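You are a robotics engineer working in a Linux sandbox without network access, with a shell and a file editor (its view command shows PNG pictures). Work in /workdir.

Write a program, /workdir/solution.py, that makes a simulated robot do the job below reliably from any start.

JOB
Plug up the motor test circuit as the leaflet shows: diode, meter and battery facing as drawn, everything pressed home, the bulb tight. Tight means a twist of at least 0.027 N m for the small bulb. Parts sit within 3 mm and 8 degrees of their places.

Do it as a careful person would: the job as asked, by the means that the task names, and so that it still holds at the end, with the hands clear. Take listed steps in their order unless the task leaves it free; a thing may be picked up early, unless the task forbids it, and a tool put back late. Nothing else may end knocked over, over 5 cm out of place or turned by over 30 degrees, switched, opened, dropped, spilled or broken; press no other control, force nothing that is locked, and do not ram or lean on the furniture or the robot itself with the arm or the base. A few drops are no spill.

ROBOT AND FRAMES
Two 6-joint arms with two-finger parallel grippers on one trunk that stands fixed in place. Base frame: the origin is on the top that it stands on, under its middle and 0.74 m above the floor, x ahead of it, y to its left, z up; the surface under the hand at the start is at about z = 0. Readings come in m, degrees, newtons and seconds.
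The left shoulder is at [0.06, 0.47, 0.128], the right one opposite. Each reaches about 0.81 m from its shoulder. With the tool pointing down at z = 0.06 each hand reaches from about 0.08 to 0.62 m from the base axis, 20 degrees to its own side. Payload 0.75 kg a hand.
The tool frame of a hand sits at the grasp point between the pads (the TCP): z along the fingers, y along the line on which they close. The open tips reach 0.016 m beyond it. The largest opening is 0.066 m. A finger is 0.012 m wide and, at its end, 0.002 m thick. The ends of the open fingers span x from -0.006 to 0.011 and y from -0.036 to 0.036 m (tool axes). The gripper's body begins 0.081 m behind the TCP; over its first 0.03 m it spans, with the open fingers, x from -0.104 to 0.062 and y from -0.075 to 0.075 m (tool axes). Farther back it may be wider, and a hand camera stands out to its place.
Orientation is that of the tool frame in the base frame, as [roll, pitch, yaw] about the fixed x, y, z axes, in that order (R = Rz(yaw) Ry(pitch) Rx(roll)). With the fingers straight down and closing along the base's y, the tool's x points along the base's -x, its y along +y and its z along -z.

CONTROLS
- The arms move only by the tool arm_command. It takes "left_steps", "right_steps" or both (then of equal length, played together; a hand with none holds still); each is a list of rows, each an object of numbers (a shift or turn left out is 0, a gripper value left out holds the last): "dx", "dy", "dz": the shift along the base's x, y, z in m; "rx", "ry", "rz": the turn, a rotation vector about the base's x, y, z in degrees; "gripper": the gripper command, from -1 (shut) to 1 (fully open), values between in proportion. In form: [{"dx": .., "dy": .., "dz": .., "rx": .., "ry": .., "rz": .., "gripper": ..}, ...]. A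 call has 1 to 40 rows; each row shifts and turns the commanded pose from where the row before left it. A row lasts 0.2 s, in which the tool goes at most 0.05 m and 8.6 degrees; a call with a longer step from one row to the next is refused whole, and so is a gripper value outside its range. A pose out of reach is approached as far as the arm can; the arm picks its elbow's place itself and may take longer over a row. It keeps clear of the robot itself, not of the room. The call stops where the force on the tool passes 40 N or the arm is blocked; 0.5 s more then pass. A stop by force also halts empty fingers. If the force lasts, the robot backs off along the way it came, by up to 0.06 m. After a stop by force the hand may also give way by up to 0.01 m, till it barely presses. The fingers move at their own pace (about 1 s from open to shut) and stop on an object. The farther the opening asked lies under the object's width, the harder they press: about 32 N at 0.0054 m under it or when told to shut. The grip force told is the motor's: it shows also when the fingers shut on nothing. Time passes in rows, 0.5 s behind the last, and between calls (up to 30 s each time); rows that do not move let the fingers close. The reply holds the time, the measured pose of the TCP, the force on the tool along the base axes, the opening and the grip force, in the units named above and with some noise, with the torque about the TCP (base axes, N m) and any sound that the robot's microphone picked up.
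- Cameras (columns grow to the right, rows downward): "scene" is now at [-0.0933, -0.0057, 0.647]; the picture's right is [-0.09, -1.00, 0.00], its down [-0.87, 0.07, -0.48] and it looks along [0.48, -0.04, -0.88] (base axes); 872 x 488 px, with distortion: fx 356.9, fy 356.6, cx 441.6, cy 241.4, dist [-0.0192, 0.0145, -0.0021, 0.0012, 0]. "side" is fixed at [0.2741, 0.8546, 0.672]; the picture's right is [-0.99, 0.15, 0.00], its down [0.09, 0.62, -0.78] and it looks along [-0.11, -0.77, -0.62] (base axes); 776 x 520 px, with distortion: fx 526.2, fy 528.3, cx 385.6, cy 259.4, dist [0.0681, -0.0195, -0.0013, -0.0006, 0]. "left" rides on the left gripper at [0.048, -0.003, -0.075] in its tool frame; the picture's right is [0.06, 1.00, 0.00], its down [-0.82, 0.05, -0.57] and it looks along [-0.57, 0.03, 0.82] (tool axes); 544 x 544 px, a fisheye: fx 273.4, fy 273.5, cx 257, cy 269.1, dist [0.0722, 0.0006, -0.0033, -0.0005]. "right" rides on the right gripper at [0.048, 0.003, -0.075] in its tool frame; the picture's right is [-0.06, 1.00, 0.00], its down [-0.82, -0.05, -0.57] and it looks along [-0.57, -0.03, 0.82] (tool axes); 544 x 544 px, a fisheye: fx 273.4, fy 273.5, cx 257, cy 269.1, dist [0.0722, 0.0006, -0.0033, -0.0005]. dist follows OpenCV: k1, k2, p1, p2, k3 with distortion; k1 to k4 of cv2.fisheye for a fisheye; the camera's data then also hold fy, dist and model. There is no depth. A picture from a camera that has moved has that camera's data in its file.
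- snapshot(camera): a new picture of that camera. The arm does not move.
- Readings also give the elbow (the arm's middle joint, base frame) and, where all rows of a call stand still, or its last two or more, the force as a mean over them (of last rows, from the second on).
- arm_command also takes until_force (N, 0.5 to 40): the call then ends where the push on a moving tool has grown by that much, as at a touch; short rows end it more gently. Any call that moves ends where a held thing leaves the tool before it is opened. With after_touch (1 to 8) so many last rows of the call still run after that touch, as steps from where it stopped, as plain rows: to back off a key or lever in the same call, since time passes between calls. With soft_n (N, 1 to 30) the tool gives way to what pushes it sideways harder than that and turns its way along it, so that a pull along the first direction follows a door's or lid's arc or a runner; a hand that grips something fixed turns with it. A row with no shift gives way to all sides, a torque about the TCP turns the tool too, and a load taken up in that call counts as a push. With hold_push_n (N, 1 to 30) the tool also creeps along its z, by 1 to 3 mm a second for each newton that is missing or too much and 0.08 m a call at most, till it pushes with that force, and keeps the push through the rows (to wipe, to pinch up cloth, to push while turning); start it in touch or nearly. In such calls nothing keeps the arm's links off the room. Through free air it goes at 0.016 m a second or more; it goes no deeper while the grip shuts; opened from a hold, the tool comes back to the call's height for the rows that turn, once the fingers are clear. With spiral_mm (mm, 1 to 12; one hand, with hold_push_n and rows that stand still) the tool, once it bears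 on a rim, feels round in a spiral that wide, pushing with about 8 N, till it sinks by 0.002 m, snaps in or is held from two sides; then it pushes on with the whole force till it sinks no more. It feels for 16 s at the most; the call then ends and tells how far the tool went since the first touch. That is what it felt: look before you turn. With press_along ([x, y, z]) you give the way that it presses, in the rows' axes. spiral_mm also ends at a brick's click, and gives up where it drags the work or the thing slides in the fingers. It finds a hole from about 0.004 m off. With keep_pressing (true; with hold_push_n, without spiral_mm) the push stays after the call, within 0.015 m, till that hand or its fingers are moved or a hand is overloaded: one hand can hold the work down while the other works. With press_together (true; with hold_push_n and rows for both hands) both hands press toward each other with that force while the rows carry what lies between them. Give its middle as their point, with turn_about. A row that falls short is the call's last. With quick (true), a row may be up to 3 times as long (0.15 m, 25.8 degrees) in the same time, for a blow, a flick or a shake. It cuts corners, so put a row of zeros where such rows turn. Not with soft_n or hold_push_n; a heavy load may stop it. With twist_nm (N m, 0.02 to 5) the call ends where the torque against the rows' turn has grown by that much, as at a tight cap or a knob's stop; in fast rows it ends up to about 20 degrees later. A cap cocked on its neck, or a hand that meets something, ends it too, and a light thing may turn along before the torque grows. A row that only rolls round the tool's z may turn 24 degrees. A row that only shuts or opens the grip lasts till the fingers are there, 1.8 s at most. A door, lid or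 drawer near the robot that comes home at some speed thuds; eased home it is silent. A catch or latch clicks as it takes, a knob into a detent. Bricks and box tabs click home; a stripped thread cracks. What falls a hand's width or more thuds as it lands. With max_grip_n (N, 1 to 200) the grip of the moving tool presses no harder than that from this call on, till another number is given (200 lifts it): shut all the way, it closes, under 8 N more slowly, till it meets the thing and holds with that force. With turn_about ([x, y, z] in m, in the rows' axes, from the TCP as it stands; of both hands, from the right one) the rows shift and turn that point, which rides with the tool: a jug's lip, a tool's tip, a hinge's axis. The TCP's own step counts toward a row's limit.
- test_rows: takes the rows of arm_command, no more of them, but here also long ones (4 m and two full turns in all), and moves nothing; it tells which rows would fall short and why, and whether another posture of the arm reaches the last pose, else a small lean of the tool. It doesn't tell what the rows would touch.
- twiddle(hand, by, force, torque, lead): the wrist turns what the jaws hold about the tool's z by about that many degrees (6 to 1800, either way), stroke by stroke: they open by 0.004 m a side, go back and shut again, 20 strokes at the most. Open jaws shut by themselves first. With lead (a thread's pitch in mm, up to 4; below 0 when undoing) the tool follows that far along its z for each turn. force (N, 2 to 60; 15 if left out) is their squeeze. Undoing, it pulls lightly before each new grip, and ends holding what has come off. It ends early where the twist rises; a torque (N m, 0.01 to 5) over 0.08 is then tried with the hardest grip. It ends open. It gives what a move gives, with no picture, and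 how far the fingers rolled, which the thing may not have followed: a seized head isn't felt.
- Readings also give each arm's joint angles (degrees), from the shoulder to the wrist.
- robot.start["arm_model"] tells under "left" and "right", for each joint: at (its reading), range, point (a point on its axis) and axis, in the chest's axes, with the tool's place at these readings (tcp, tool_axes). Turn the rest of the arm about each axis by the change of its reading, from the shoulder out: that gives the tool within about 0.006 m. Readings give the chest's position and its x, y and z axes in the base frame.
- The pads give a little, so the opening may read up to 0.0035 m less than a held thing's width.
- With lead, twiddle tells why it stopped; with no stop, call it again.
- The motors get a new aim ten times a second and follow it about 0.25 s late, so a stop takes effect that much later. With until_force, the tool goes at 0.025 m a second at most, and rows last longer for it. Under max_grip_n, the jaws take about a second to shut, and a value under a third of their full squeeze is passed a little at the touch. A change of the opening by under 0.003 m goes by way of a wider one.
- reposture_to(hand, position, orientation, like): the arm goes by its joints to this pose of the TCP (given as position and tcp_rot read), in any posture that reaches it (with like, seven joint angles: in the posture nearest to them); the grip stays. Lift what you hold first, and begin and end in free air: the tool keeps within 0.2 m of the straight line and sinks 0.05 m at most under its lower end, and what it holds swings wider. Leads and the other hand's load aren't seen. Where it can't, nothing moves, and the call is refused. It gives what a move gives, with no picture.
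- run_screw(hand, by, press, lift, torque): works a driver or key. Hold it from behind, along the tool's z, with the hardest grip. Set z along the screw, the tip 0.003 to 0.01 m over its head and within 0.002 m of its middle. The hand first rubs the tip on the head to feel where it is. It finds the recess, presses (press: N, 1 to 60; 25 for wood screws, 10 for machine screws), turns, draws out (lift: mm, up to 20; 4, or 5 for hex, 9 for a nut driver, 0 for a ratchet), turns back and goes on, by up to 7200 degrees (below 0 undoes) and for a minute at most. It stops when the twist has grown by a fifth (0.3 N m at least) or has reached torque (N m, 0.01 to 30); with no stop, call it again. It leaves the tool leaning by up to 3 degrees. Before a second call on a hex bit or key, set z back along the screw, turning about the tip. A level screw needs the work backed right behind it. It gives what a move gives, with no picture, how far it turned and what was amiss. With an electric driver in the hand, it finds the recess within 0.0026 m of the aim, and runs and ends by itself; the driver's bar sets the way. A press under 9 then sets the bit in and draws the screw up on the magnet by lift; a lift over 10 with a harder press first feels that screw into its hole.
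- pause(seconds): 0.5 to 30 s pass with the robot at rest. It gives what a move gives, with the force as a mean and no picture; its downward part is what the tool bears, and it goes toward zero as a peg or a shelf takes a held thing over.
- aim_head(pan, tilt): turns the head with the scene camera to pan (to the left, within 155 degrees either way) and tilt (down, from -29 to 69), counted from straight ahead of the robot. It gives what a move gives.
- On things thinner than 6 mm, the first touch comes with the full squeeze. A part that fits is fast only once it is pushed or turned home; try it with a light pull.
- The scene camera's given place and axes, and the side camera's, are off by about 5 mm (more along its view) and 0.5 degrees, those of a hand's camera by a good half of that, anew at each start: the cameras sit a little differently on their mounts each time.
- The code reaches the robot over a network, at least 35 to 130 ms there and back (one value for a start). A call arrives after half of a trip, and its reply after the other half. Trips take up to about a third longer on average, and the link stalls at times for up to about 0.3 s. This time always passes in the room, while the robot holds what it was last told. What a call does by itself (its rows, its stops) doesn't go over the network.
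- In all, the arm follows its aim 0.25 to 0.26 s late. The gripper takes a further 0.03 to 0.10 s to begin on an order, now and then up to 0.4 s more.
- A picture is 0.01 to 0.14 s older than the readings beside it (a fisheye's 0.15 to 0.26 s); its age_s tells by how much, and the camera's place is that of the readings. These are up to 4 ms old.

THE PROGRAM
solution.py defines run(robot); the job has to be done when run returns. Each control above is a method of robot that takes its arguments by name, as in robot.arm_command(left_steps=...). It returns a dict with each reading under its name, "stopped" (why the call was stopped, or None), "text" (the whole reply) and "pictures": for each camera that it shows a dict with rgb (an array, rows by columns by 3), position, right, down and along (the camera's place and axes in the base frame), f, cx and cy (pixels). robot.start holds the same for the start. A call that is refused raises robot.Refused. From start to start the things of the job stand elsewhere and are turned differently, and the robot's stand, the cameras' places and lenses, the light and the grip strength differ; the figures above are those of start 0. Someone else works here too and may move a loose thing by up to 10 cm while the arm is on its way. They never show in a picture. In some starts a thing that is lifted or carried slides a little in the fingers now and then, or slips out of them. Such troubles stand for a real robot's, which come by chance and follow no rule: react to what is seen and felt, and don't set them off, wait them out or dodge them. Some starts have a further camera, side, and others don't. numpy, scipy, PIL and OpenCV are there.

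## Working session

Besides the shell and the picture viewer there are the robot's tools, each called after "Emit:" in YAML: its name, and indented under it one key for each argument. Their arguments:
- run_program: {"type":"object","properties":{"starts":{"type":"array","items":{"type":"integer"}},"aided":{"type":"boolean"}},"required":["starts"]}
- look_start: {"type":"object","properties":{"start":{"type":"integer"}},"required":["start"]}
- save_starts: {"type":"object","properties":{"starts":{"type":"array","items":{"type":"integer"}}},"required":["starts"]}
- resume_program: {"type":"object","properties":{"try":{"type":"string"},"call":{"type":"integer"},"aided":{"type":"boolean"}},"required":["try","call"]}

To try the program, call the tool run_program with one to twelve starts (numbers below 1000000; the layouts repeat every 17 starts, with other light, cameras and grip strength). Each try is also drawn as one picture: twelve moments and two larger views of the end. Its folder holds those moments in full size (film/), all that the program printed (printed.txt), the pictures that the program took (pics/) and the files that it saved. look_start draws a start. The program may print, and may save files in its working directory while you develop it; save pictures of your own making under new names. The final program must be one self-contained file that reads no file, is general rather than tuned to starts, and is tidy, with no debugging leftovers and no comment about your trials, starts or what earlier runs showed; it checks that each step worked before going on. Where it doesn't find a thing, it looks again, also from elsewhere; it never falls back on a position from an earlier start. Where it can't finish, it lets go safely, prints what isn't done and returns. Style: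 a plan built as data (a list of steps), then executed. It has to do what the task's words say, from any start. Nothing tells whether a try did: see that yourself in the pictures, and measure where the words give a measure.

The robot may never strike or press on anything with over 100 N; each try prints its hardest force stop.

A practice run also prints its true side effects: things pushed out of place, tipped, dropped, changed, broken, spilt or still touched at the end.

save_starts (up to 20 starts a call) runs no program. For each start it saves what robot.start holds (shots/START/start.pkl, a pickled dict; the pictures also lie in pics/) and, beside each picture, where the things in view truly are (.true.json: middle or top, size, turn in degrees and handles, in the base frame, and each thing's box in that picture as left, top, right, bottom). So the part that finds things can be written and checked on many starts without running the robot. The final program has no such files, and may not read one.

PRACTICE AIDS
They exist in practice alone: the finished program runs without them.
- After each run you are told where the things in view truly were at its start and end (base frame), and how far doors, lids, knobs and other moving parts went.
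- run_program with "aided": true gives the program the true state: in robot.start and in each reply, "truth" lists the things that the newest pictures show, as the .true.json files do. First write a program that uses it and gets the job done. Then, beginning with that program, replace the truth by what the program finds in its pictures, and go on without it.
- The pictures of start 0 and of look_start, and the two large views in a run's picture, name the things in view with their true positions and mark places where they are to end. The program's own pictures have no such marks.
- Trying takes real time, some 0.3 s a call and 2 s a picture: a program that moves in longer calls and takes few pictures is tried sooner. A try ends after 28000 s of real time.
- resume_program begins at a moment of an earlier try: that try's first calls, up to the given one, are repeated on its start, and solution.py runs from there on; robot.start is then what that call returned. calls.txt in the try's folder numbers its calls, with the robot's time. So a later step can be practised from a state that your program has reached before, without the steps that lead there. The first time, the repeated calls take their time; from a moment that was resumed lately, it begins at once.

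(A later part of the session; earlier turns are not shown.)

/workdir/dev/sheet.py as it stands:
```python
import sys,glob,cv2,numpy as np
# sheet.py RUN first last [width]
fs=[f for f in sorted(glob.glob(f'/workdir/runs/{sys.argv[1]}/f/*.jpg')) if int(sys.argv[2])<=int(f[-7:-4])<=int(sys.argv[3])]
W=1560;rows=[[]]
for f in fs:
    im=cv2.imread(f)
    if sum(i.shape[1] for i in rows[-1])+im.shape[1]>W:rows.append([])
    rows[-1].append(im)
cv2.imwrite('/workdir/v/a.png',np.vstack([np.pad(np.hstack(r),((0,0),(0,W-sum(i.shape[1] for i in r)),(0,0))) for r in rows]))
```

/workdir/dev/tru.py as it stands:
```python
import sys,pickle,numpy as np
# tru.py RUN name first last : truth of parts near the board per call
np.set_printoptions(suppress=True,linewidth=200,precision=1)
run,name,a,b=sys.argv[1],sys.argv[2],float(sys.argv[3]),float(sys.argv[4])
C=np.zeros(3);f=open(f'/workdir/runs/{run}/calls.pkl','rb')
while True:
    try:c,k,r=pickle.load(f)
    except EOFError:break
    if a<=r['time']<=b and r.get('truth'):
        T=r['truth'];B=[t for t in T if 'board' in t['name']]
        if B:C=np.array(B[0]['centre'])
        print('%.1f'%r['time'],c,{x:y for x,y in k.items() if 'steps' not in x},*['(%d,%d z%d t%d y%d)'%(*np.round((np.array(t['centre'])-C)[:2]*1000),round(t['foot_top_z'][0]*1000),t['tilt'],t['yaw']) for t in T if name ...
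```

```bash
cd /workdir; awk '$2>=929 && $2<=1016' runs/020_start4/trace.txt | cut -c1-260 | grep -v "spread\|follow\|TRUTH\|\['stops so far"| grep -v glide; python3 dev/tru.py 020_start4 knob 950 975 | cut -c1-120;python3 dev/sheet.py 020_start4 116 134
```

```text
507 929.6   registered 3 [-0.2 -0.8 -0.2]
507 929.6  refit #111 fuse moved [-0.3  0.1  0.5] [0.9 0.9 0.2] score 297 share 0.88 len 233
507 929.6 ===== set_in knob 2 3 cpu 98 wall 1610
507 929.6  route knob 366 9432 cost 1.9 l/w22/l30/c0.8+0.5/g6.5 l/w22/l30/c0.8+0.6/g6.5
510 939.5  refit #112 knob moved [-0.9 -1.4 -0.5] [-0.5 -1.4 -0.2] score 209 share 0.96 len 115
510 939.5  refit #113 knob moved [-0.9 -1.2  0. ] [-0.4 -0.6 -0.7] score 190 share 0.92 len 120
514 944.7   shut left 200.0 -> 21.0 32.9 moved [ 1.8 -1.   0.2] [0. 0. 0.]
516 946.7   registered 0 [0. 0. 0.]
516 946.7  inhand #114 knob moved(tool) [-2.3  0.1 -0.7] [ 0.4 -1.6  0.2] score 124 share 0.99 len 94
516 946.7  route knob 1 9434 cost 0.7 l/w22/l31/c0.0+0.0/g5.0 l/w22/l31/c0.0+0.7/g6.5
518 951.1   registered 5 [ 2.7  2.  -0.2]
518 951.1  inhand #115 knob moved(tool) [-0. -0. -0.] [0.1 0.2 0. ] score 67 share 0.94 len 94
525 964.2    ! arm_command ['the left tool went since the first touch: [0.0016, -0.0074, -0.0081]', 'stops so far: 1, the hardest at 40 N', 'stopped in row 1 (left hand): it sank and bears again, or is held from two sides; the commanded pose is now the measure
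525 964.2   bear left 22 {'spiral_mm': 3} - went [  3.7 -11.8 -15.3] [-6.4 -1.6  0.6] open 20.6 part z 58.1
528 967.0   registered 7 [ 1.7  0.8 -0.6]
528 967.0  refit #116 knob moved [ 0.3 -1.3  0.7] [-2.9  0.7  0.1] score -96 share 0.22 len 115
534 978.9  refit #117 knob moved [-0.4 -0.9  0.9] [ 1.4 -1.4 -0.1] score -125 share 0.17 len 118
534 978.9 SETBACK it does not sit in its place
539 986.6  search #118 link at [ -51.8 -126.2   58.2] tilt 96 score -26 share 0.41 cpu 1.1
539 986.6  search #119 knob at [ -53.6 -120.4   68.8] tilt 42 score 84 share 0.91 cpu 0.5
539 986.6  route knob 555 9432 cost 1.2 r/w22/l27/c0.5+0.4/g6.5 r/w22/l15/c0.5+0.2/g6.5
542 995.1  refit #120 knob moved [ 1.1  1.5 -1.2] [0.2 0.2 1.6] score 174 share 0.97 len 116
542 995.1  refit #121 knob moved [ 1.2  1.  -0.7] [ 0.2 -0.2  0.2] score 157 share 0.94 len 110
546 1000.0   shut right 200.0 -> 21.0 33.5 moved [0. 0. 0.] [ 0.  -0.3 -0.3]
548 1002.0   registered 0 [ 0. -0.  0.]
548 1002.0  inhand #122 knob moved(tool) [ 0.4 -0.  -0.9] [-0.9  4.  -0.1] score 91 share 0.92 len 92
550 1005.6   registered 2 [-1.2 -0.3  0.3]
550 1005.6  inhand #123 knob moved(tool) [ 0.   0.  -0.1] [-0.1  0.1  0. ] score 133 share 0.99 len 93
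554 1012.6    ! arm_command ['the right tool went since the first touch: [-0.0004, -0.0015, -0.0117]', 'heard: snap', 'stops so far: 1, the hardest at 40 N', 'stopped in row 1 (right hand): it sank and bears again, or is held from two sides; the commanded pose
554 1012.6   bear right 22 {'spiral_mm': 3} snap went [ -0.5   0.6 -14.9] [ 0.3 -0.8  0.4] open 21.0 part z 54.9
557 1015.8   registered 3 [-0.4 -0.6  0.1]
557 1015.8  refit #124 knob moved [-0.7  1.4 -1.7] [1.  1.7 0.1] score 131 share 0.97 len 116
557 1015.8 ===== set_in motor 0 1 cpu 107 wall 1790
557 1015.8  route motor 509 1264 cost 0.4 r/w38/l0/c0.4+0.0/g6.5 r/w38/l0/c0.4+0.0/g6.5
951.1 arm_command {} (-54,-107 z91 t1 y76)
952.5 arm_command {} (-57,-110 z80 t1 y75)
953.3 arm_command {} (-57,-111 z74 t1 y75)
954.2 arm_command {} (-57,-110 z74 t2 y75)
955.0 arm_command {} (-58,-112 z73 t2 y76)
955.7 arm_command {} (-58,-110 z69 t1 y75)
956.5 arm_command {} (-57,-110 z73 t2 y76)
964.2 arm_command {'hold_push_n': 22, 'press_along': [0, 0, -1], 'spiral_mm': 3} (-54,-122 z54 t47 y81)
965.2 arm_command {} (-53,-120 z54 t41 y78)
967.0 arm_command {} (-53,-120 z54 t41 y78)
968.6 arm_command {} (-53,-120 z54 t41 y78)
973.2 arm_command {} (-53,-120 z54 t41 y78)
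```

View /workdir/v/a.png

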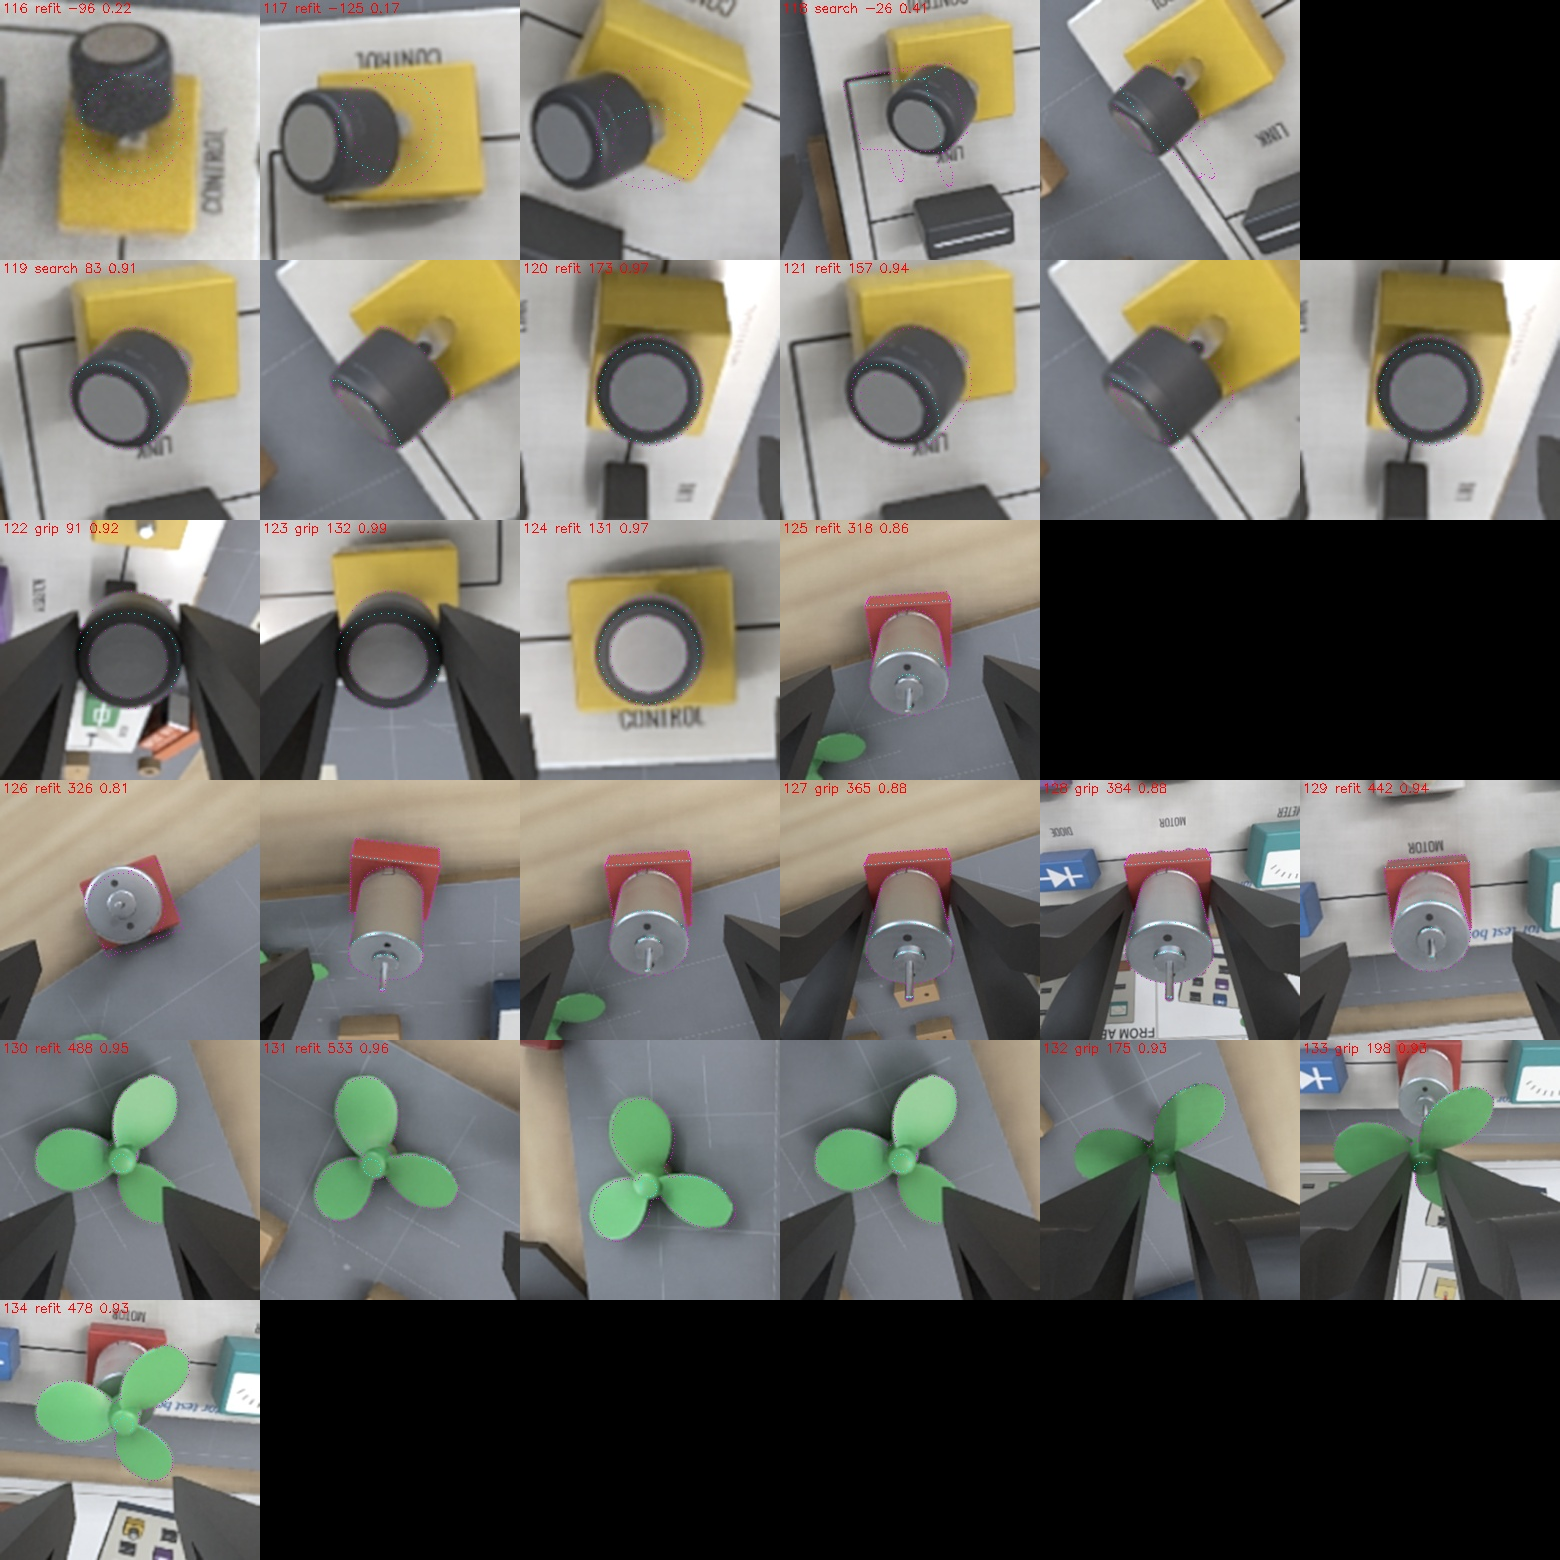

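```bash
cd /workdir/dev; wc -l src/*; cat src/10_head* src/20_body* src/30_parts*
```

```text
   121 src/10_head.py
   191 src/20_body.py
   109 src/30_parts.py
    37 src/35_hand.py
   399 src/40_vision.py
   222 src/50_arm.py
   153 src/55_calib.py
    50 src/58_survey.py
   135 src/60_space.py
   218 src/70_grasp.py
   140 src/75_scout.py
   283 src/80_job.py
    72 src/90_plan.py
  2130 total
"""Plugs up the motor test circuit in the order of its leaflet.

The arms are first calibrated against the sockets of the board.  Each part is then found by
its colour, measured by fitting its model to pictures of the hand cameras, picked up, passed
from hand to hand until it is held the right way up, set in its place and pressed home.
Poses are 4 x 4 matrices in the bench frame: the table top under the middle of the board,
x ahead, y to the left, z up.  Lengths are in metres, those of the models in millimetres.
"""
import copy
import itertools
from contextlib import contextmanager, suppress
from dataclasses import dataclass, field
from functools import cache, cached_property

import cv2
import numpy as np
from scipy.ndimage import gaussian_filter
from scipy.optimize import least_squares
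from scipy.spatial import ConvexHull
from scipy.spatial.transform import Rotation

MM = 0.001
DEG = np.pi / 180
HANDS = ("left", "right")
OTHER = {"left": "right", "right": "left"}
X, Y, Z = np.eye(3)
inverse = np.linalg.inv


class Setback(Exception):
    """Something did not go as meant; the step can be begun again."""


# ---------------------------------------------------------------- poses

def turn(vector):
    return cv2.Rodrigues(np.asarray(vector, float))[0]


def turn_vector(rotation):
    return Rotation.from_matrix(rotation[:3, :3]).as_rotvec()


def pose(rotation=np.eye(3), place=(0, 0, 0)):
    matrix = np.eye(4)
    matrix[:3, :3], matrix[:3, 3] = rotation, place
    return matrix


def shift(places):
    matrices = np.zeros(np.shape(places)[:-1] + (4, 4)) + np.eye(4)
    matrices[..., :3, 3] = places
    return matrices


def apply(matrices, points):
    origins = matrices[..., None, :3, 3] if matrices.ndim > 2 else matrices[:3, 3]
    return points @ np.swapaxes(matrices[..., :3, :3], -1, -2) + origins


def about(axis, angles):
    """The poses turned by each of the angles about the x, y or z axis."""
    matrices = np.zeros(np.shape(angles) + (4, 4)) + np.eye(4)
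    i, j = (np.argmax(axis) + 1) % 3, (np.argmax(axis) + 2) % 3
    matrices[..., i, i] = matrices[..., j, j] = np.cos(angles)
    matrices[..., j, i], matrices[..., i, j] = np.sin(angles), -np.sin(angles)
    return matrices


def products(*choices):
    """All products of one pose out of each of the choices, in their order."""
    poses = np.eye(4)[None]
    for choice in choices:
        poses = (poses[:, None] @ np.reshape(choice, (1, -1, 4, 4))).reshape(-1, 4, 4)
    return poses


def unit(vectors):
    return vectors / np.maximum(np.linalg.norm(vectors, axis=-1, keepdims=True), 1e-12)


def axes_from(z, y):
    """The rotation with this z axis, and its y axis as near to the given one as can be."""
    z = unit(np.asarray(z, float))
    y = unit(y - z * (y @ z))
    return np.array([np.cross(y, z), y, z]).T


def nudge(vector):
    """The pose of a shift (first three numbers) and a turn (last three)."""
    return pose(turn(vector[3:]), vector[:3])


def as_vector(matrix):
    return np.r_[matrix[:3, 3], turn_vector(matrix)]


def angle(a, b):
    return np.arccos(np.clip((np.sum(a[:3, :3] * b[:3, :3]) - 1) / 2, -1, 1))


def distance(a, b):
    return np.linalg.norm(a[:3, 3] - b[:3, 3])


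def between(a, b, share):
    rotation = turn(share * turn_vector(b[:3, :3] @ a[:3, :3].T)) @ a[:3, :3]
    return pose(rotation, a[:3, 3] + share * (b[:3, 3] - a[:3, 3]))


def sphere(count):
    """Directions spread evenly all round."""
    z = 1 - (2 * np.arange(count) + 1) / count
    around = np.arange(count) * np.pi * (3 - np.sqrt(5))
    return np.c_[np.sqrt(1 - z * z) * np.cos(around), np.sqrt(1 - z * z) * np.sin(around), z]


def lattice(*axes):
    return np.stack(np.meshgrid(*axes, indexing="ij"), -1).reshape(-1, len(axes))


# ---------------------------------------------------------------- solid models

@dataclass
class Piece:
    """A convex solid: a stack of rings of corners, anticlockwise and from the bottom up."""
    rings: np.ndarray
    colour: str = ""
    bevel: float = 0.0


def stack(*floors, colour="", bevel=0.0):
    rings = [[(x, y, z) for x, y in outline] for outline, z in floors]
    return Piece(np.array(rings, float) * MM, colour, bevel * MM)


def prism(outline, bottom, top, colour="", bevel=0.0):
    return stack((outline, bottom), (outline, top), colour=colour, bevel=bevel)


def rectangle(length, width, x=0.0, y=0.0):
    return [(x + i * length / 2, y + j * width / 2) for i, j in ((-1, -1), (1, -1), (1, 1), (-1, 1))]


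def box(length, width, bottom, top, colour="", x=0.0, y=0.0, bevel=0.0):
    return prism(rectangle(length, width, x, y), bottom, top, colour, bevel)


def lathe(profile, colour="", x=0.0, y=0.0, sides=16):
    around = (np.arange(sides) + 0.5) * 2 * np.pi / sides
    rings = [np.c_[x + r * np.cos(around), y + r * np.sin(around), np.full(sides, z)] for r, z in profile]
    return Piece(np.array(rings) * MM, colour)


def mark(outline, level, colour="white"):
    return prism(outline, level, level + 0.1, colour)


def moved(piece, matrix):
    return Piece(apply(matrix, piece.rings), piece.colour, piece.bevel)


SIGHTS = sphere(300)


class Solid:
    """A union of convex pieces, given by the planes of their faces and each piece's first face."""

    def __init__(self, normals, levels, firsts):
        self.normals, self.levels, self.firsts = normals, levels, firsts

    def gaps(self, points):
        """How far the points lie outside the solid; below zero inside."""
        heights = self.normals @ points.reshape(-1, 3).T - self.levels[:, None]
        tops = [heights[a:b].max(0) for a, b in zip(self.firsts, [*self.firsts[1:], None])]
        return np.min(tops, 0).reshape(points.shape[:-1])

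    def hits(self, eye, points, margin=0.0):
        """Where the rays from the eye enter each piece, as a share of the way to the points."""
        slopes = (points - eye) @ self.normals.T
        shares = (self.levels + margin - self.normals @ eye) / np.where(slopes == 0, 1e-12, slopes)
        enter = np.maximum.reduceat(np.where(slopes < 0, shares, -np.inf), self.firsts, axis=-1)
        leave = np.minimum.reduceat(np.where(slopes >= 0, shares, np.inf), self.firsts, axis=-1)
        return np.where((enter < leave) & (leave > 0), enter, np.inf)

    def at(self, place):
        normals = self.normals @ place[:3, :3].T
        return Solid(normals, self.levels + normals @ place[:3, 3], self.firsts)

    def near(self, point, radius):
        """Those of the pieces that come within the radius of the point, and at least one."""
        gaps = np.maximum.reduceat(self.normals @ point - self.levels, self.firsts)
        counts = np.diff([*self.firsts, len(self.levels)])
        keep = gaps <= max(radius, gaps.min())
        faces = np.repeat(keep, counts)
        return Solid(self.normals[faces], self.levels[faces], np.cumsum(counts[keep]) - counts[keep])


def joined(solids):
    starts = np.cumsum([0] + [len(solid.levels) for solid in solids])
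    return Solid(np.vstack([solid.normals for solid in solids]), np.hstack([solid.levels for solid in solids]),
                 np.hstack([solid.firsts + start for solid, start in zip(solids, starts)]))


class Body(Solid):
    """A solid with colours, and with points strewn over its edges and faces."""

    def __init__(self, *pieces, spacing=1.5 * MM):
        self.pieces, self.spacing = pieces, spacing
        self.faces = [(index, corners) for index, piece in enumerate(pieces) for corners in self.facets(piece)]
        normals = unit(np.array([np.cross(c, np.roll(c, -1, 0)).sum(0) for _, c in self.faces]))
        super().__init__(normals, np.array([np.max(c @ n) for (_, c), n in zip(self.faces, normals)]),
                         np.searchsorted([index for index, _ in self.faces], np.arange(len(pieces))))
        self.corners = np.vstack([piece.rings.reshape(-1, 3) for piece in pieces])
        self.colours = np.array([piece.colour for piece in pieces] + [""])
        self.bevels = np.array([piece.bevel for piece in pieces])
        self.middle = (self.corners.min(0) + self.corners.max(0)) / 2
        self.radius = np.linalg.norm(self.corners - self.middle, axis=1).max()

    @staticmethod
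    def facets(piece):
        rings = piece.rings
        yield rings[0, ::-1]
        yield rings[-1]
        for low, high in zip(rings, rings[1:]):
            for i in range(len(low)):
                yield np.array([low[i - 1], low[i], high[i], high[i - 1]])

    def first_piece(self, eye, points):
        """The piece that the eye sees in the direction of each point, or -1."""
        shares = self.hits(eye, points)
        return np.where(np.isfinite(shares.min(-1)), shares.argmin(-1), -1)

    @cached_property
    def cloud(self):
        """Points all over the body, to test it against other solids."""
        return np.vstack([self.corners, self.edges[0], self.skin[0]])

    @cached_property
    def edges(self):
        """Points on the edges: place, direction, the two faces' normals, piece and length."""
        waiting, rows = {}, []
        for (index, corners), normal in zip(self.faces, self.normals):
            for a, b in zip(corners, np.roll(corners, -1, 0)):
                other = waiting.pop((index, b.tobytes(), a.tobytes()), None)
                length = np.linalg.norm(b - a)
                if other is None:
                    waiting[index, a.tobytes(), b.tobytes()] = normal
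                elif length > 0.3 * MM:
                    count = max(1, round(length / self.spacing))
                    rows += [np.r_[a + (b - a) * (i + 0.5) / count, (b - a) / length, normal, other, index,
                                   length / count] for i in range(count)]
        rows = np.array(rows)
        return rows[:, 0:3], rows[:, 3:6], rows[:, 6:9], rows[:, 9:12], rows[:, 12].astype(int), rows[:, 13]

    def outline(self, eye):
        """The edges seen from the eye: points, outward directions, whether on a rim, lengths, colours."""
        points, along, first, second, piece, length = self.edges
        sight = unit(points - eye)
        facing = np.sum(first * sight, 1), np.sum(second * sight, 1)
        rim = (facing[0] < 0) != (facing[1] < 0)
        fold = (np.maximum(*facing) < -0.12) & (np.sum(first * second, 1) < 0.6)
        across = np.cross(along, sight)
        slant = np.linalg.norm(across, axis=1)
        keep = (rim | fold) & (slant > 0.3)
        points, piece, rim, ridge, length = (a[keep] for a in (points, piece, rim, first + second, length * slant))
        out = unit(across[keep] * np.sum(across[keep] * ridge, 1, keepdims=True))
        bevel = self.bevels[piece, None]
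        points = points + bevel * (np.where(rim[:, None], out, unit(ridge)) - 1.25 * ridge)
        inner, outer = (self.first_piece(eye, points + side * out) for side in (-0.45 * MM, 0.45 * MM + bevel))
        keep = (inner == piece) & np.where(rim, self.colours[outer] != self.colours[piece], outer == piece)
        return points[keep], out[keep], rim[keep], length[keep] / MM, self.colours[piece[keep]]

    @cached_property
    def skin(self):
        """Points on the open faces: place, normal, piece and area."""
        rows = []
        for index, piece in enumerate(self.pieces):
            fans = [(c[0], c[i], c[i + 1]) for j, c in self.faces if j == index for i in range(1, len(c) - 1)]
            a, b, c = np.array(fans).transpose(1, 0, 2)
            normals = np.cross(b - a, c - a)
            areas = np.linalg.norm(normals, axis=1) / 2
            count = int(np.clip(areas.sum() / (2 * self.spacing) ** 2, 24, 320))
            k = np.arange(count) + 0.5
            fan = np.searchsorted(np.cumsum(areas), k * areas.sum() / count)
            u, v = k * 0.754878 % 1, k * 0.569840 % 1
            u, v = np.where(u + v > 1, [1 - u, 1 - v], [u, v])[..., None]
            places = a[fan] + u * (b - a)[fan] + v * (c - a)[fan]
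            rows.append(np.c_[places, unit(normals[fan]), np.full(count, index), np.full(count, areas.sum() / count)])
        rows = np.vstack(rows)
        rows = rows[self.gaps(rows[:, :3] + 0.05 * MM * rows[:, 3:6]) > 0]
        return rows[:, 0:3], rows[:, 3:6], rows[:, 6].astype(int), rows[:, 7]

    @cached_property
    def exposure(self):
        """For each of the SIGHTS, the area that each point of the skin shows."""
        places, normals, _, areas = self.skin
        free = [self.hits(self.middle + 0.15 * d, places + 0.05 * MM * normals).min(1) > 0.9999 for d in SIGHTS]
        return (np.maximum(SIGHTS @ normals.T, 0) * areas / MM ** 2 * free).astype(np.float32)

    @cached_property
    def sketches(self):
        """For each of the SIGHTS, some points of the outline with outward directions and weights."""
        rows = []
        for direction in SIGHTS:
            points, out, rim, length, colour = self.outline(self.middle + 0.15 * direction)
            weight = np.cumsum(length * np.where(rim, 1, 0.5) * np.where(colour == "steel", 0.7, 1))
            chosen = np.searchsorted(weight, (np.arange(80) + 0.5) * weight[-1] / 80)
            rows.append(np.c_[points[chosen], out[chosen], np.full(80, weight[-1] / 80)])
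        return np.float32(rows)


# ---------------------------------------------------------------- the parts

@dataclass(eq=False)
class Kind:
    """A sort of part.  Its origin is in the middle of the face on which it sits, z up."""
    name: str
    body: Body
    core: np.ndarray
    symmetry: int = 2
    squeeze: float = 200

    @property
    def colour(self):
        return self.body.pieces[0].colour

    @property
    def chief_colours(self):
        return {"meter": ("teal", "white"), "battery": ("orange", "label")}.get(self.name, (self.colour,))

    @property
    def reach(self):
        return np.linalg.norm(self.body.corners - self.core, axis=1).max()

    @property
    def girth(self):
        """The mean size of the first and chief piece."""
        return max(np.ptp(self.body.pieces[0].rings, axis=(0, 1)).mean(), self.body.radius * 0.7)

    @cached_property
    def attitudes(self):
        """Rotations that cover all ways in which the part can lie."""
        spins = np.arange(0, 360 / self.symmetry, 18) if self.symmetry else [0]
        return np.array([axes_from(d, Z) @ turn(spin * DEG * Z) for d in sphere(130) for spin in spins])

    @cached_property
    def resting(self):
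        """The rotations in which the part can lie on a level surface."""
        ups = [X, Z, -Z]
        if self.symmetry:
            hull = ConvexHull(self.body.corners)
            a, b, c = hull.points[hull.simplices].transpose(1, 0, 2)
            areas = np.linalg.norm(np.cross(b - a, c - a), axis=1) / 2
            ups += [-X, Y, -Y]
            for i in np.argsort(-areas):
                up = -hull.equations[i, :3]
                if areas[i] > 150 * MM ** 2 and abs(up[0]) < 0.1 and np.max(np.array(ups) @ up) < np.cos(4 * DEG):
                    ups.append(up)
        return np.array([turn(yaw * DEG * Z) @ axes_from(up, np.roll(up, 1) + 0.1).T
                         for up in ups for yaw in range(0, 360, 10 if self.symmetry or up[0] else 360)])


def plug(name, length, width, height, colour, *more, symmetry=2, core=None):
    pins = [lathe([(0.7, -13.8), (1.75, -11), (1.75, 0)], "steel", x=x, sides=10) for x in (-9.5, 9.5)]
    body = Body(box(length, width, 0, height, colour, bevel=0.8), *pins, *more)
    return Kind(name, body, (core or height / 2) * MM * Z, symmetry)


def blade(bearing):
    around = np.arange(14) * 2 * np.pi / 14
    outline = np.c_[18.9 + 15.5 * np.cos(around), 12.1 * np.sin(around) * (1 + 0.1 * np.cos(around))]
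    return moved(prism(outline, -0.4, 0.4, "lime"), about(Z, bearing * DEG) @ shift(3.75 * MM * Z) @ about(X, 20 * DEG))


LINK = plug("link", 32, 14, 22, "black", mark(rectangle(26, 1.4), 22))
DIODE = plug("diode", 36, 20, 22, "blue", mark(rectangle(9, 1.8, x=-10.5), 22),
             mark([(-6, -6.5), (5, 0), (-6, 6.5)], 22), mark(rectangle(2.6, 13, x=6.3), 22),
             mark(rectangle(7.4, 1.8, x=11.3), 22), symmetry=1)
RESISTOR = plug("resistor", 36, 20, 22, "purple", mark(rectangle(16, 8), 22),
                mark(rectangle(7, 1.8, x=-11.5), 22), mark(rectangle(7, 1.8, x=11.5), 22))
FUSE = plug("fuse", 36, 20, 22, "green", mark(rectangle(30, 1.8), 22),
            *[mark(rectangle(16, 1.4, y=y), 22) for y in (-3.6, 3.6)],
            *[mark(rectangle(1.4, 5.8, x=x), 22) for x in (-7.3, 7.3)])
METER = plug("meter", 46, 34, 24, "teal", mark(rectangle(40.5, 21, y=3.7), 24), symmetry=1)
HOLDER = plug("bulb holder", 36, 20, 14, "white", lathe([(7, 14), (7, 26)], "brass"))
CONTROL = plug("speed control", 36, 30, 20, "yellow", lathe([(3, 20), (3, 29), (1.8, 32)], "steel", sides=12))
MOTOR = plug("motor", 38, 34, 14, "red", lathe([(14, 14), (14, 52)], "steel", sides=24),
             lathe([(5, 52), (5, 54)], "steel", sides=12), lathe([(1, 54), (1, 66)], "steel", sides=8))
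BATTERY = plug("battery", 56, 30, 12, "orange", box(45, 26, 12, 29, "label", x=-1.5, bevel=1.0),
               mark(rectangle(12.6, 24.6, x=-17.1), 29, "black"), mark(rectangle(2.4, 24.6, x=19.2), 29, "black"),
               lathe([(5.6, 29), (5.6, 29.1)], "cream", x=11.5, y=-4.2),
               *[box(3.4, 7, 17, 24, "steel", x=22.7, y=y) for y in (-6.3, 6.3)], symmetry=1, core=13)
BULB = Kind("bulb", Body(lathe([(7.5, 0), (7.7, 9), (6.6, 14.5), (3.2, 19)], "cream", sides=20),
                         lathe([(3, -9), (4.2, -7.5), (4.2, 0)], "steel", sides=12)), 9 * MM * Z, 0, 18)
KNOB = Kind("knob", Body(lathe([(10.9, 0), (10.9, 13), (9.9, 15)], "black", sides=24),
                         lathe([(7.7, 15), (7.7, 15.1)], "steel", sides=24)), 7.5 * MM * Z, 0)
PROPELLER = Kind("propeller", Body(lathe([(6, 0), (6, 6), (5, 8.5), (3.5, 10.5)], "lime"), *map(blade, (0, 120, 240))),
                 5 * MM * Z, 3)
# From the easiest to tell apart to the hardest.
KINDS = [METER, CONTROL, RESISTOR, BATTERY, MOTOR, PROPELLER, FUSE, DIODE, HOLDER, BULB, LINK, KNOB]
# Where both fingertips can press on a part: how far apart, and how high up.
SHOULDERS = {LINK: (14, 22), DIODE: (16, 22), RESISTOR: (16, 22), FUSE: (16, 22), METER: (22, 24), HOLDER: (24, 14),
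             CONTROL: (24, 20), MOTOR: (17, 52), BATTERY: (22, 29), KNOB: (8, 15), PROPELLER: (0, 10.5)}

# ---------------------------------------------------------------- the bench

BOARD_TOP = 36 * MM
SOCKETS = lattice([56, 0, -56], [108, 36, -36, -108], [36]).reshape(3, 4, 3) * MM
BLOCKS = lattice([90, 20, -50], [-320, -230, 230, 320], [28]) * MM
FIXTURE = Body(box(290, 740, -20, 12, x=-13), box(180, 300, 0, 36), box(192, 84, 0, 26), box(60, 314, 0, 26),
               *[box(22, 40, 0, z, x=x, y=y) for x, y, z in BLOCKS / MM],
               lathe([(11, 0), (11, 26)], x=-120, y=230, sides=8), box(3000, 3000, -100, 0))
# The leaflet on its stand, and a keep-out bank for whatever lies on either side of it.
BACKDROP = Body(stack((rectangle(215, 430, x=272), 0), (rectangle(55, 430, x=345), 275)),
                stack((rectangle(270, 1300, x=365), 0), (rectangle(240, 1300, x=380), 110)))
# The camera's pole and the feet of the arms, in the robot's base frame.
STANDS = Body(lathe([(55, 0), (55, 25)], sides=8), lathe([(25, 0), (25, 700)], sides=8),
              *[lathe([(r, 0), (r, top)], x=60, y=y, sides=8) for y in (-470, 470) for r, top in ((110, 8), (72, 165))])
```

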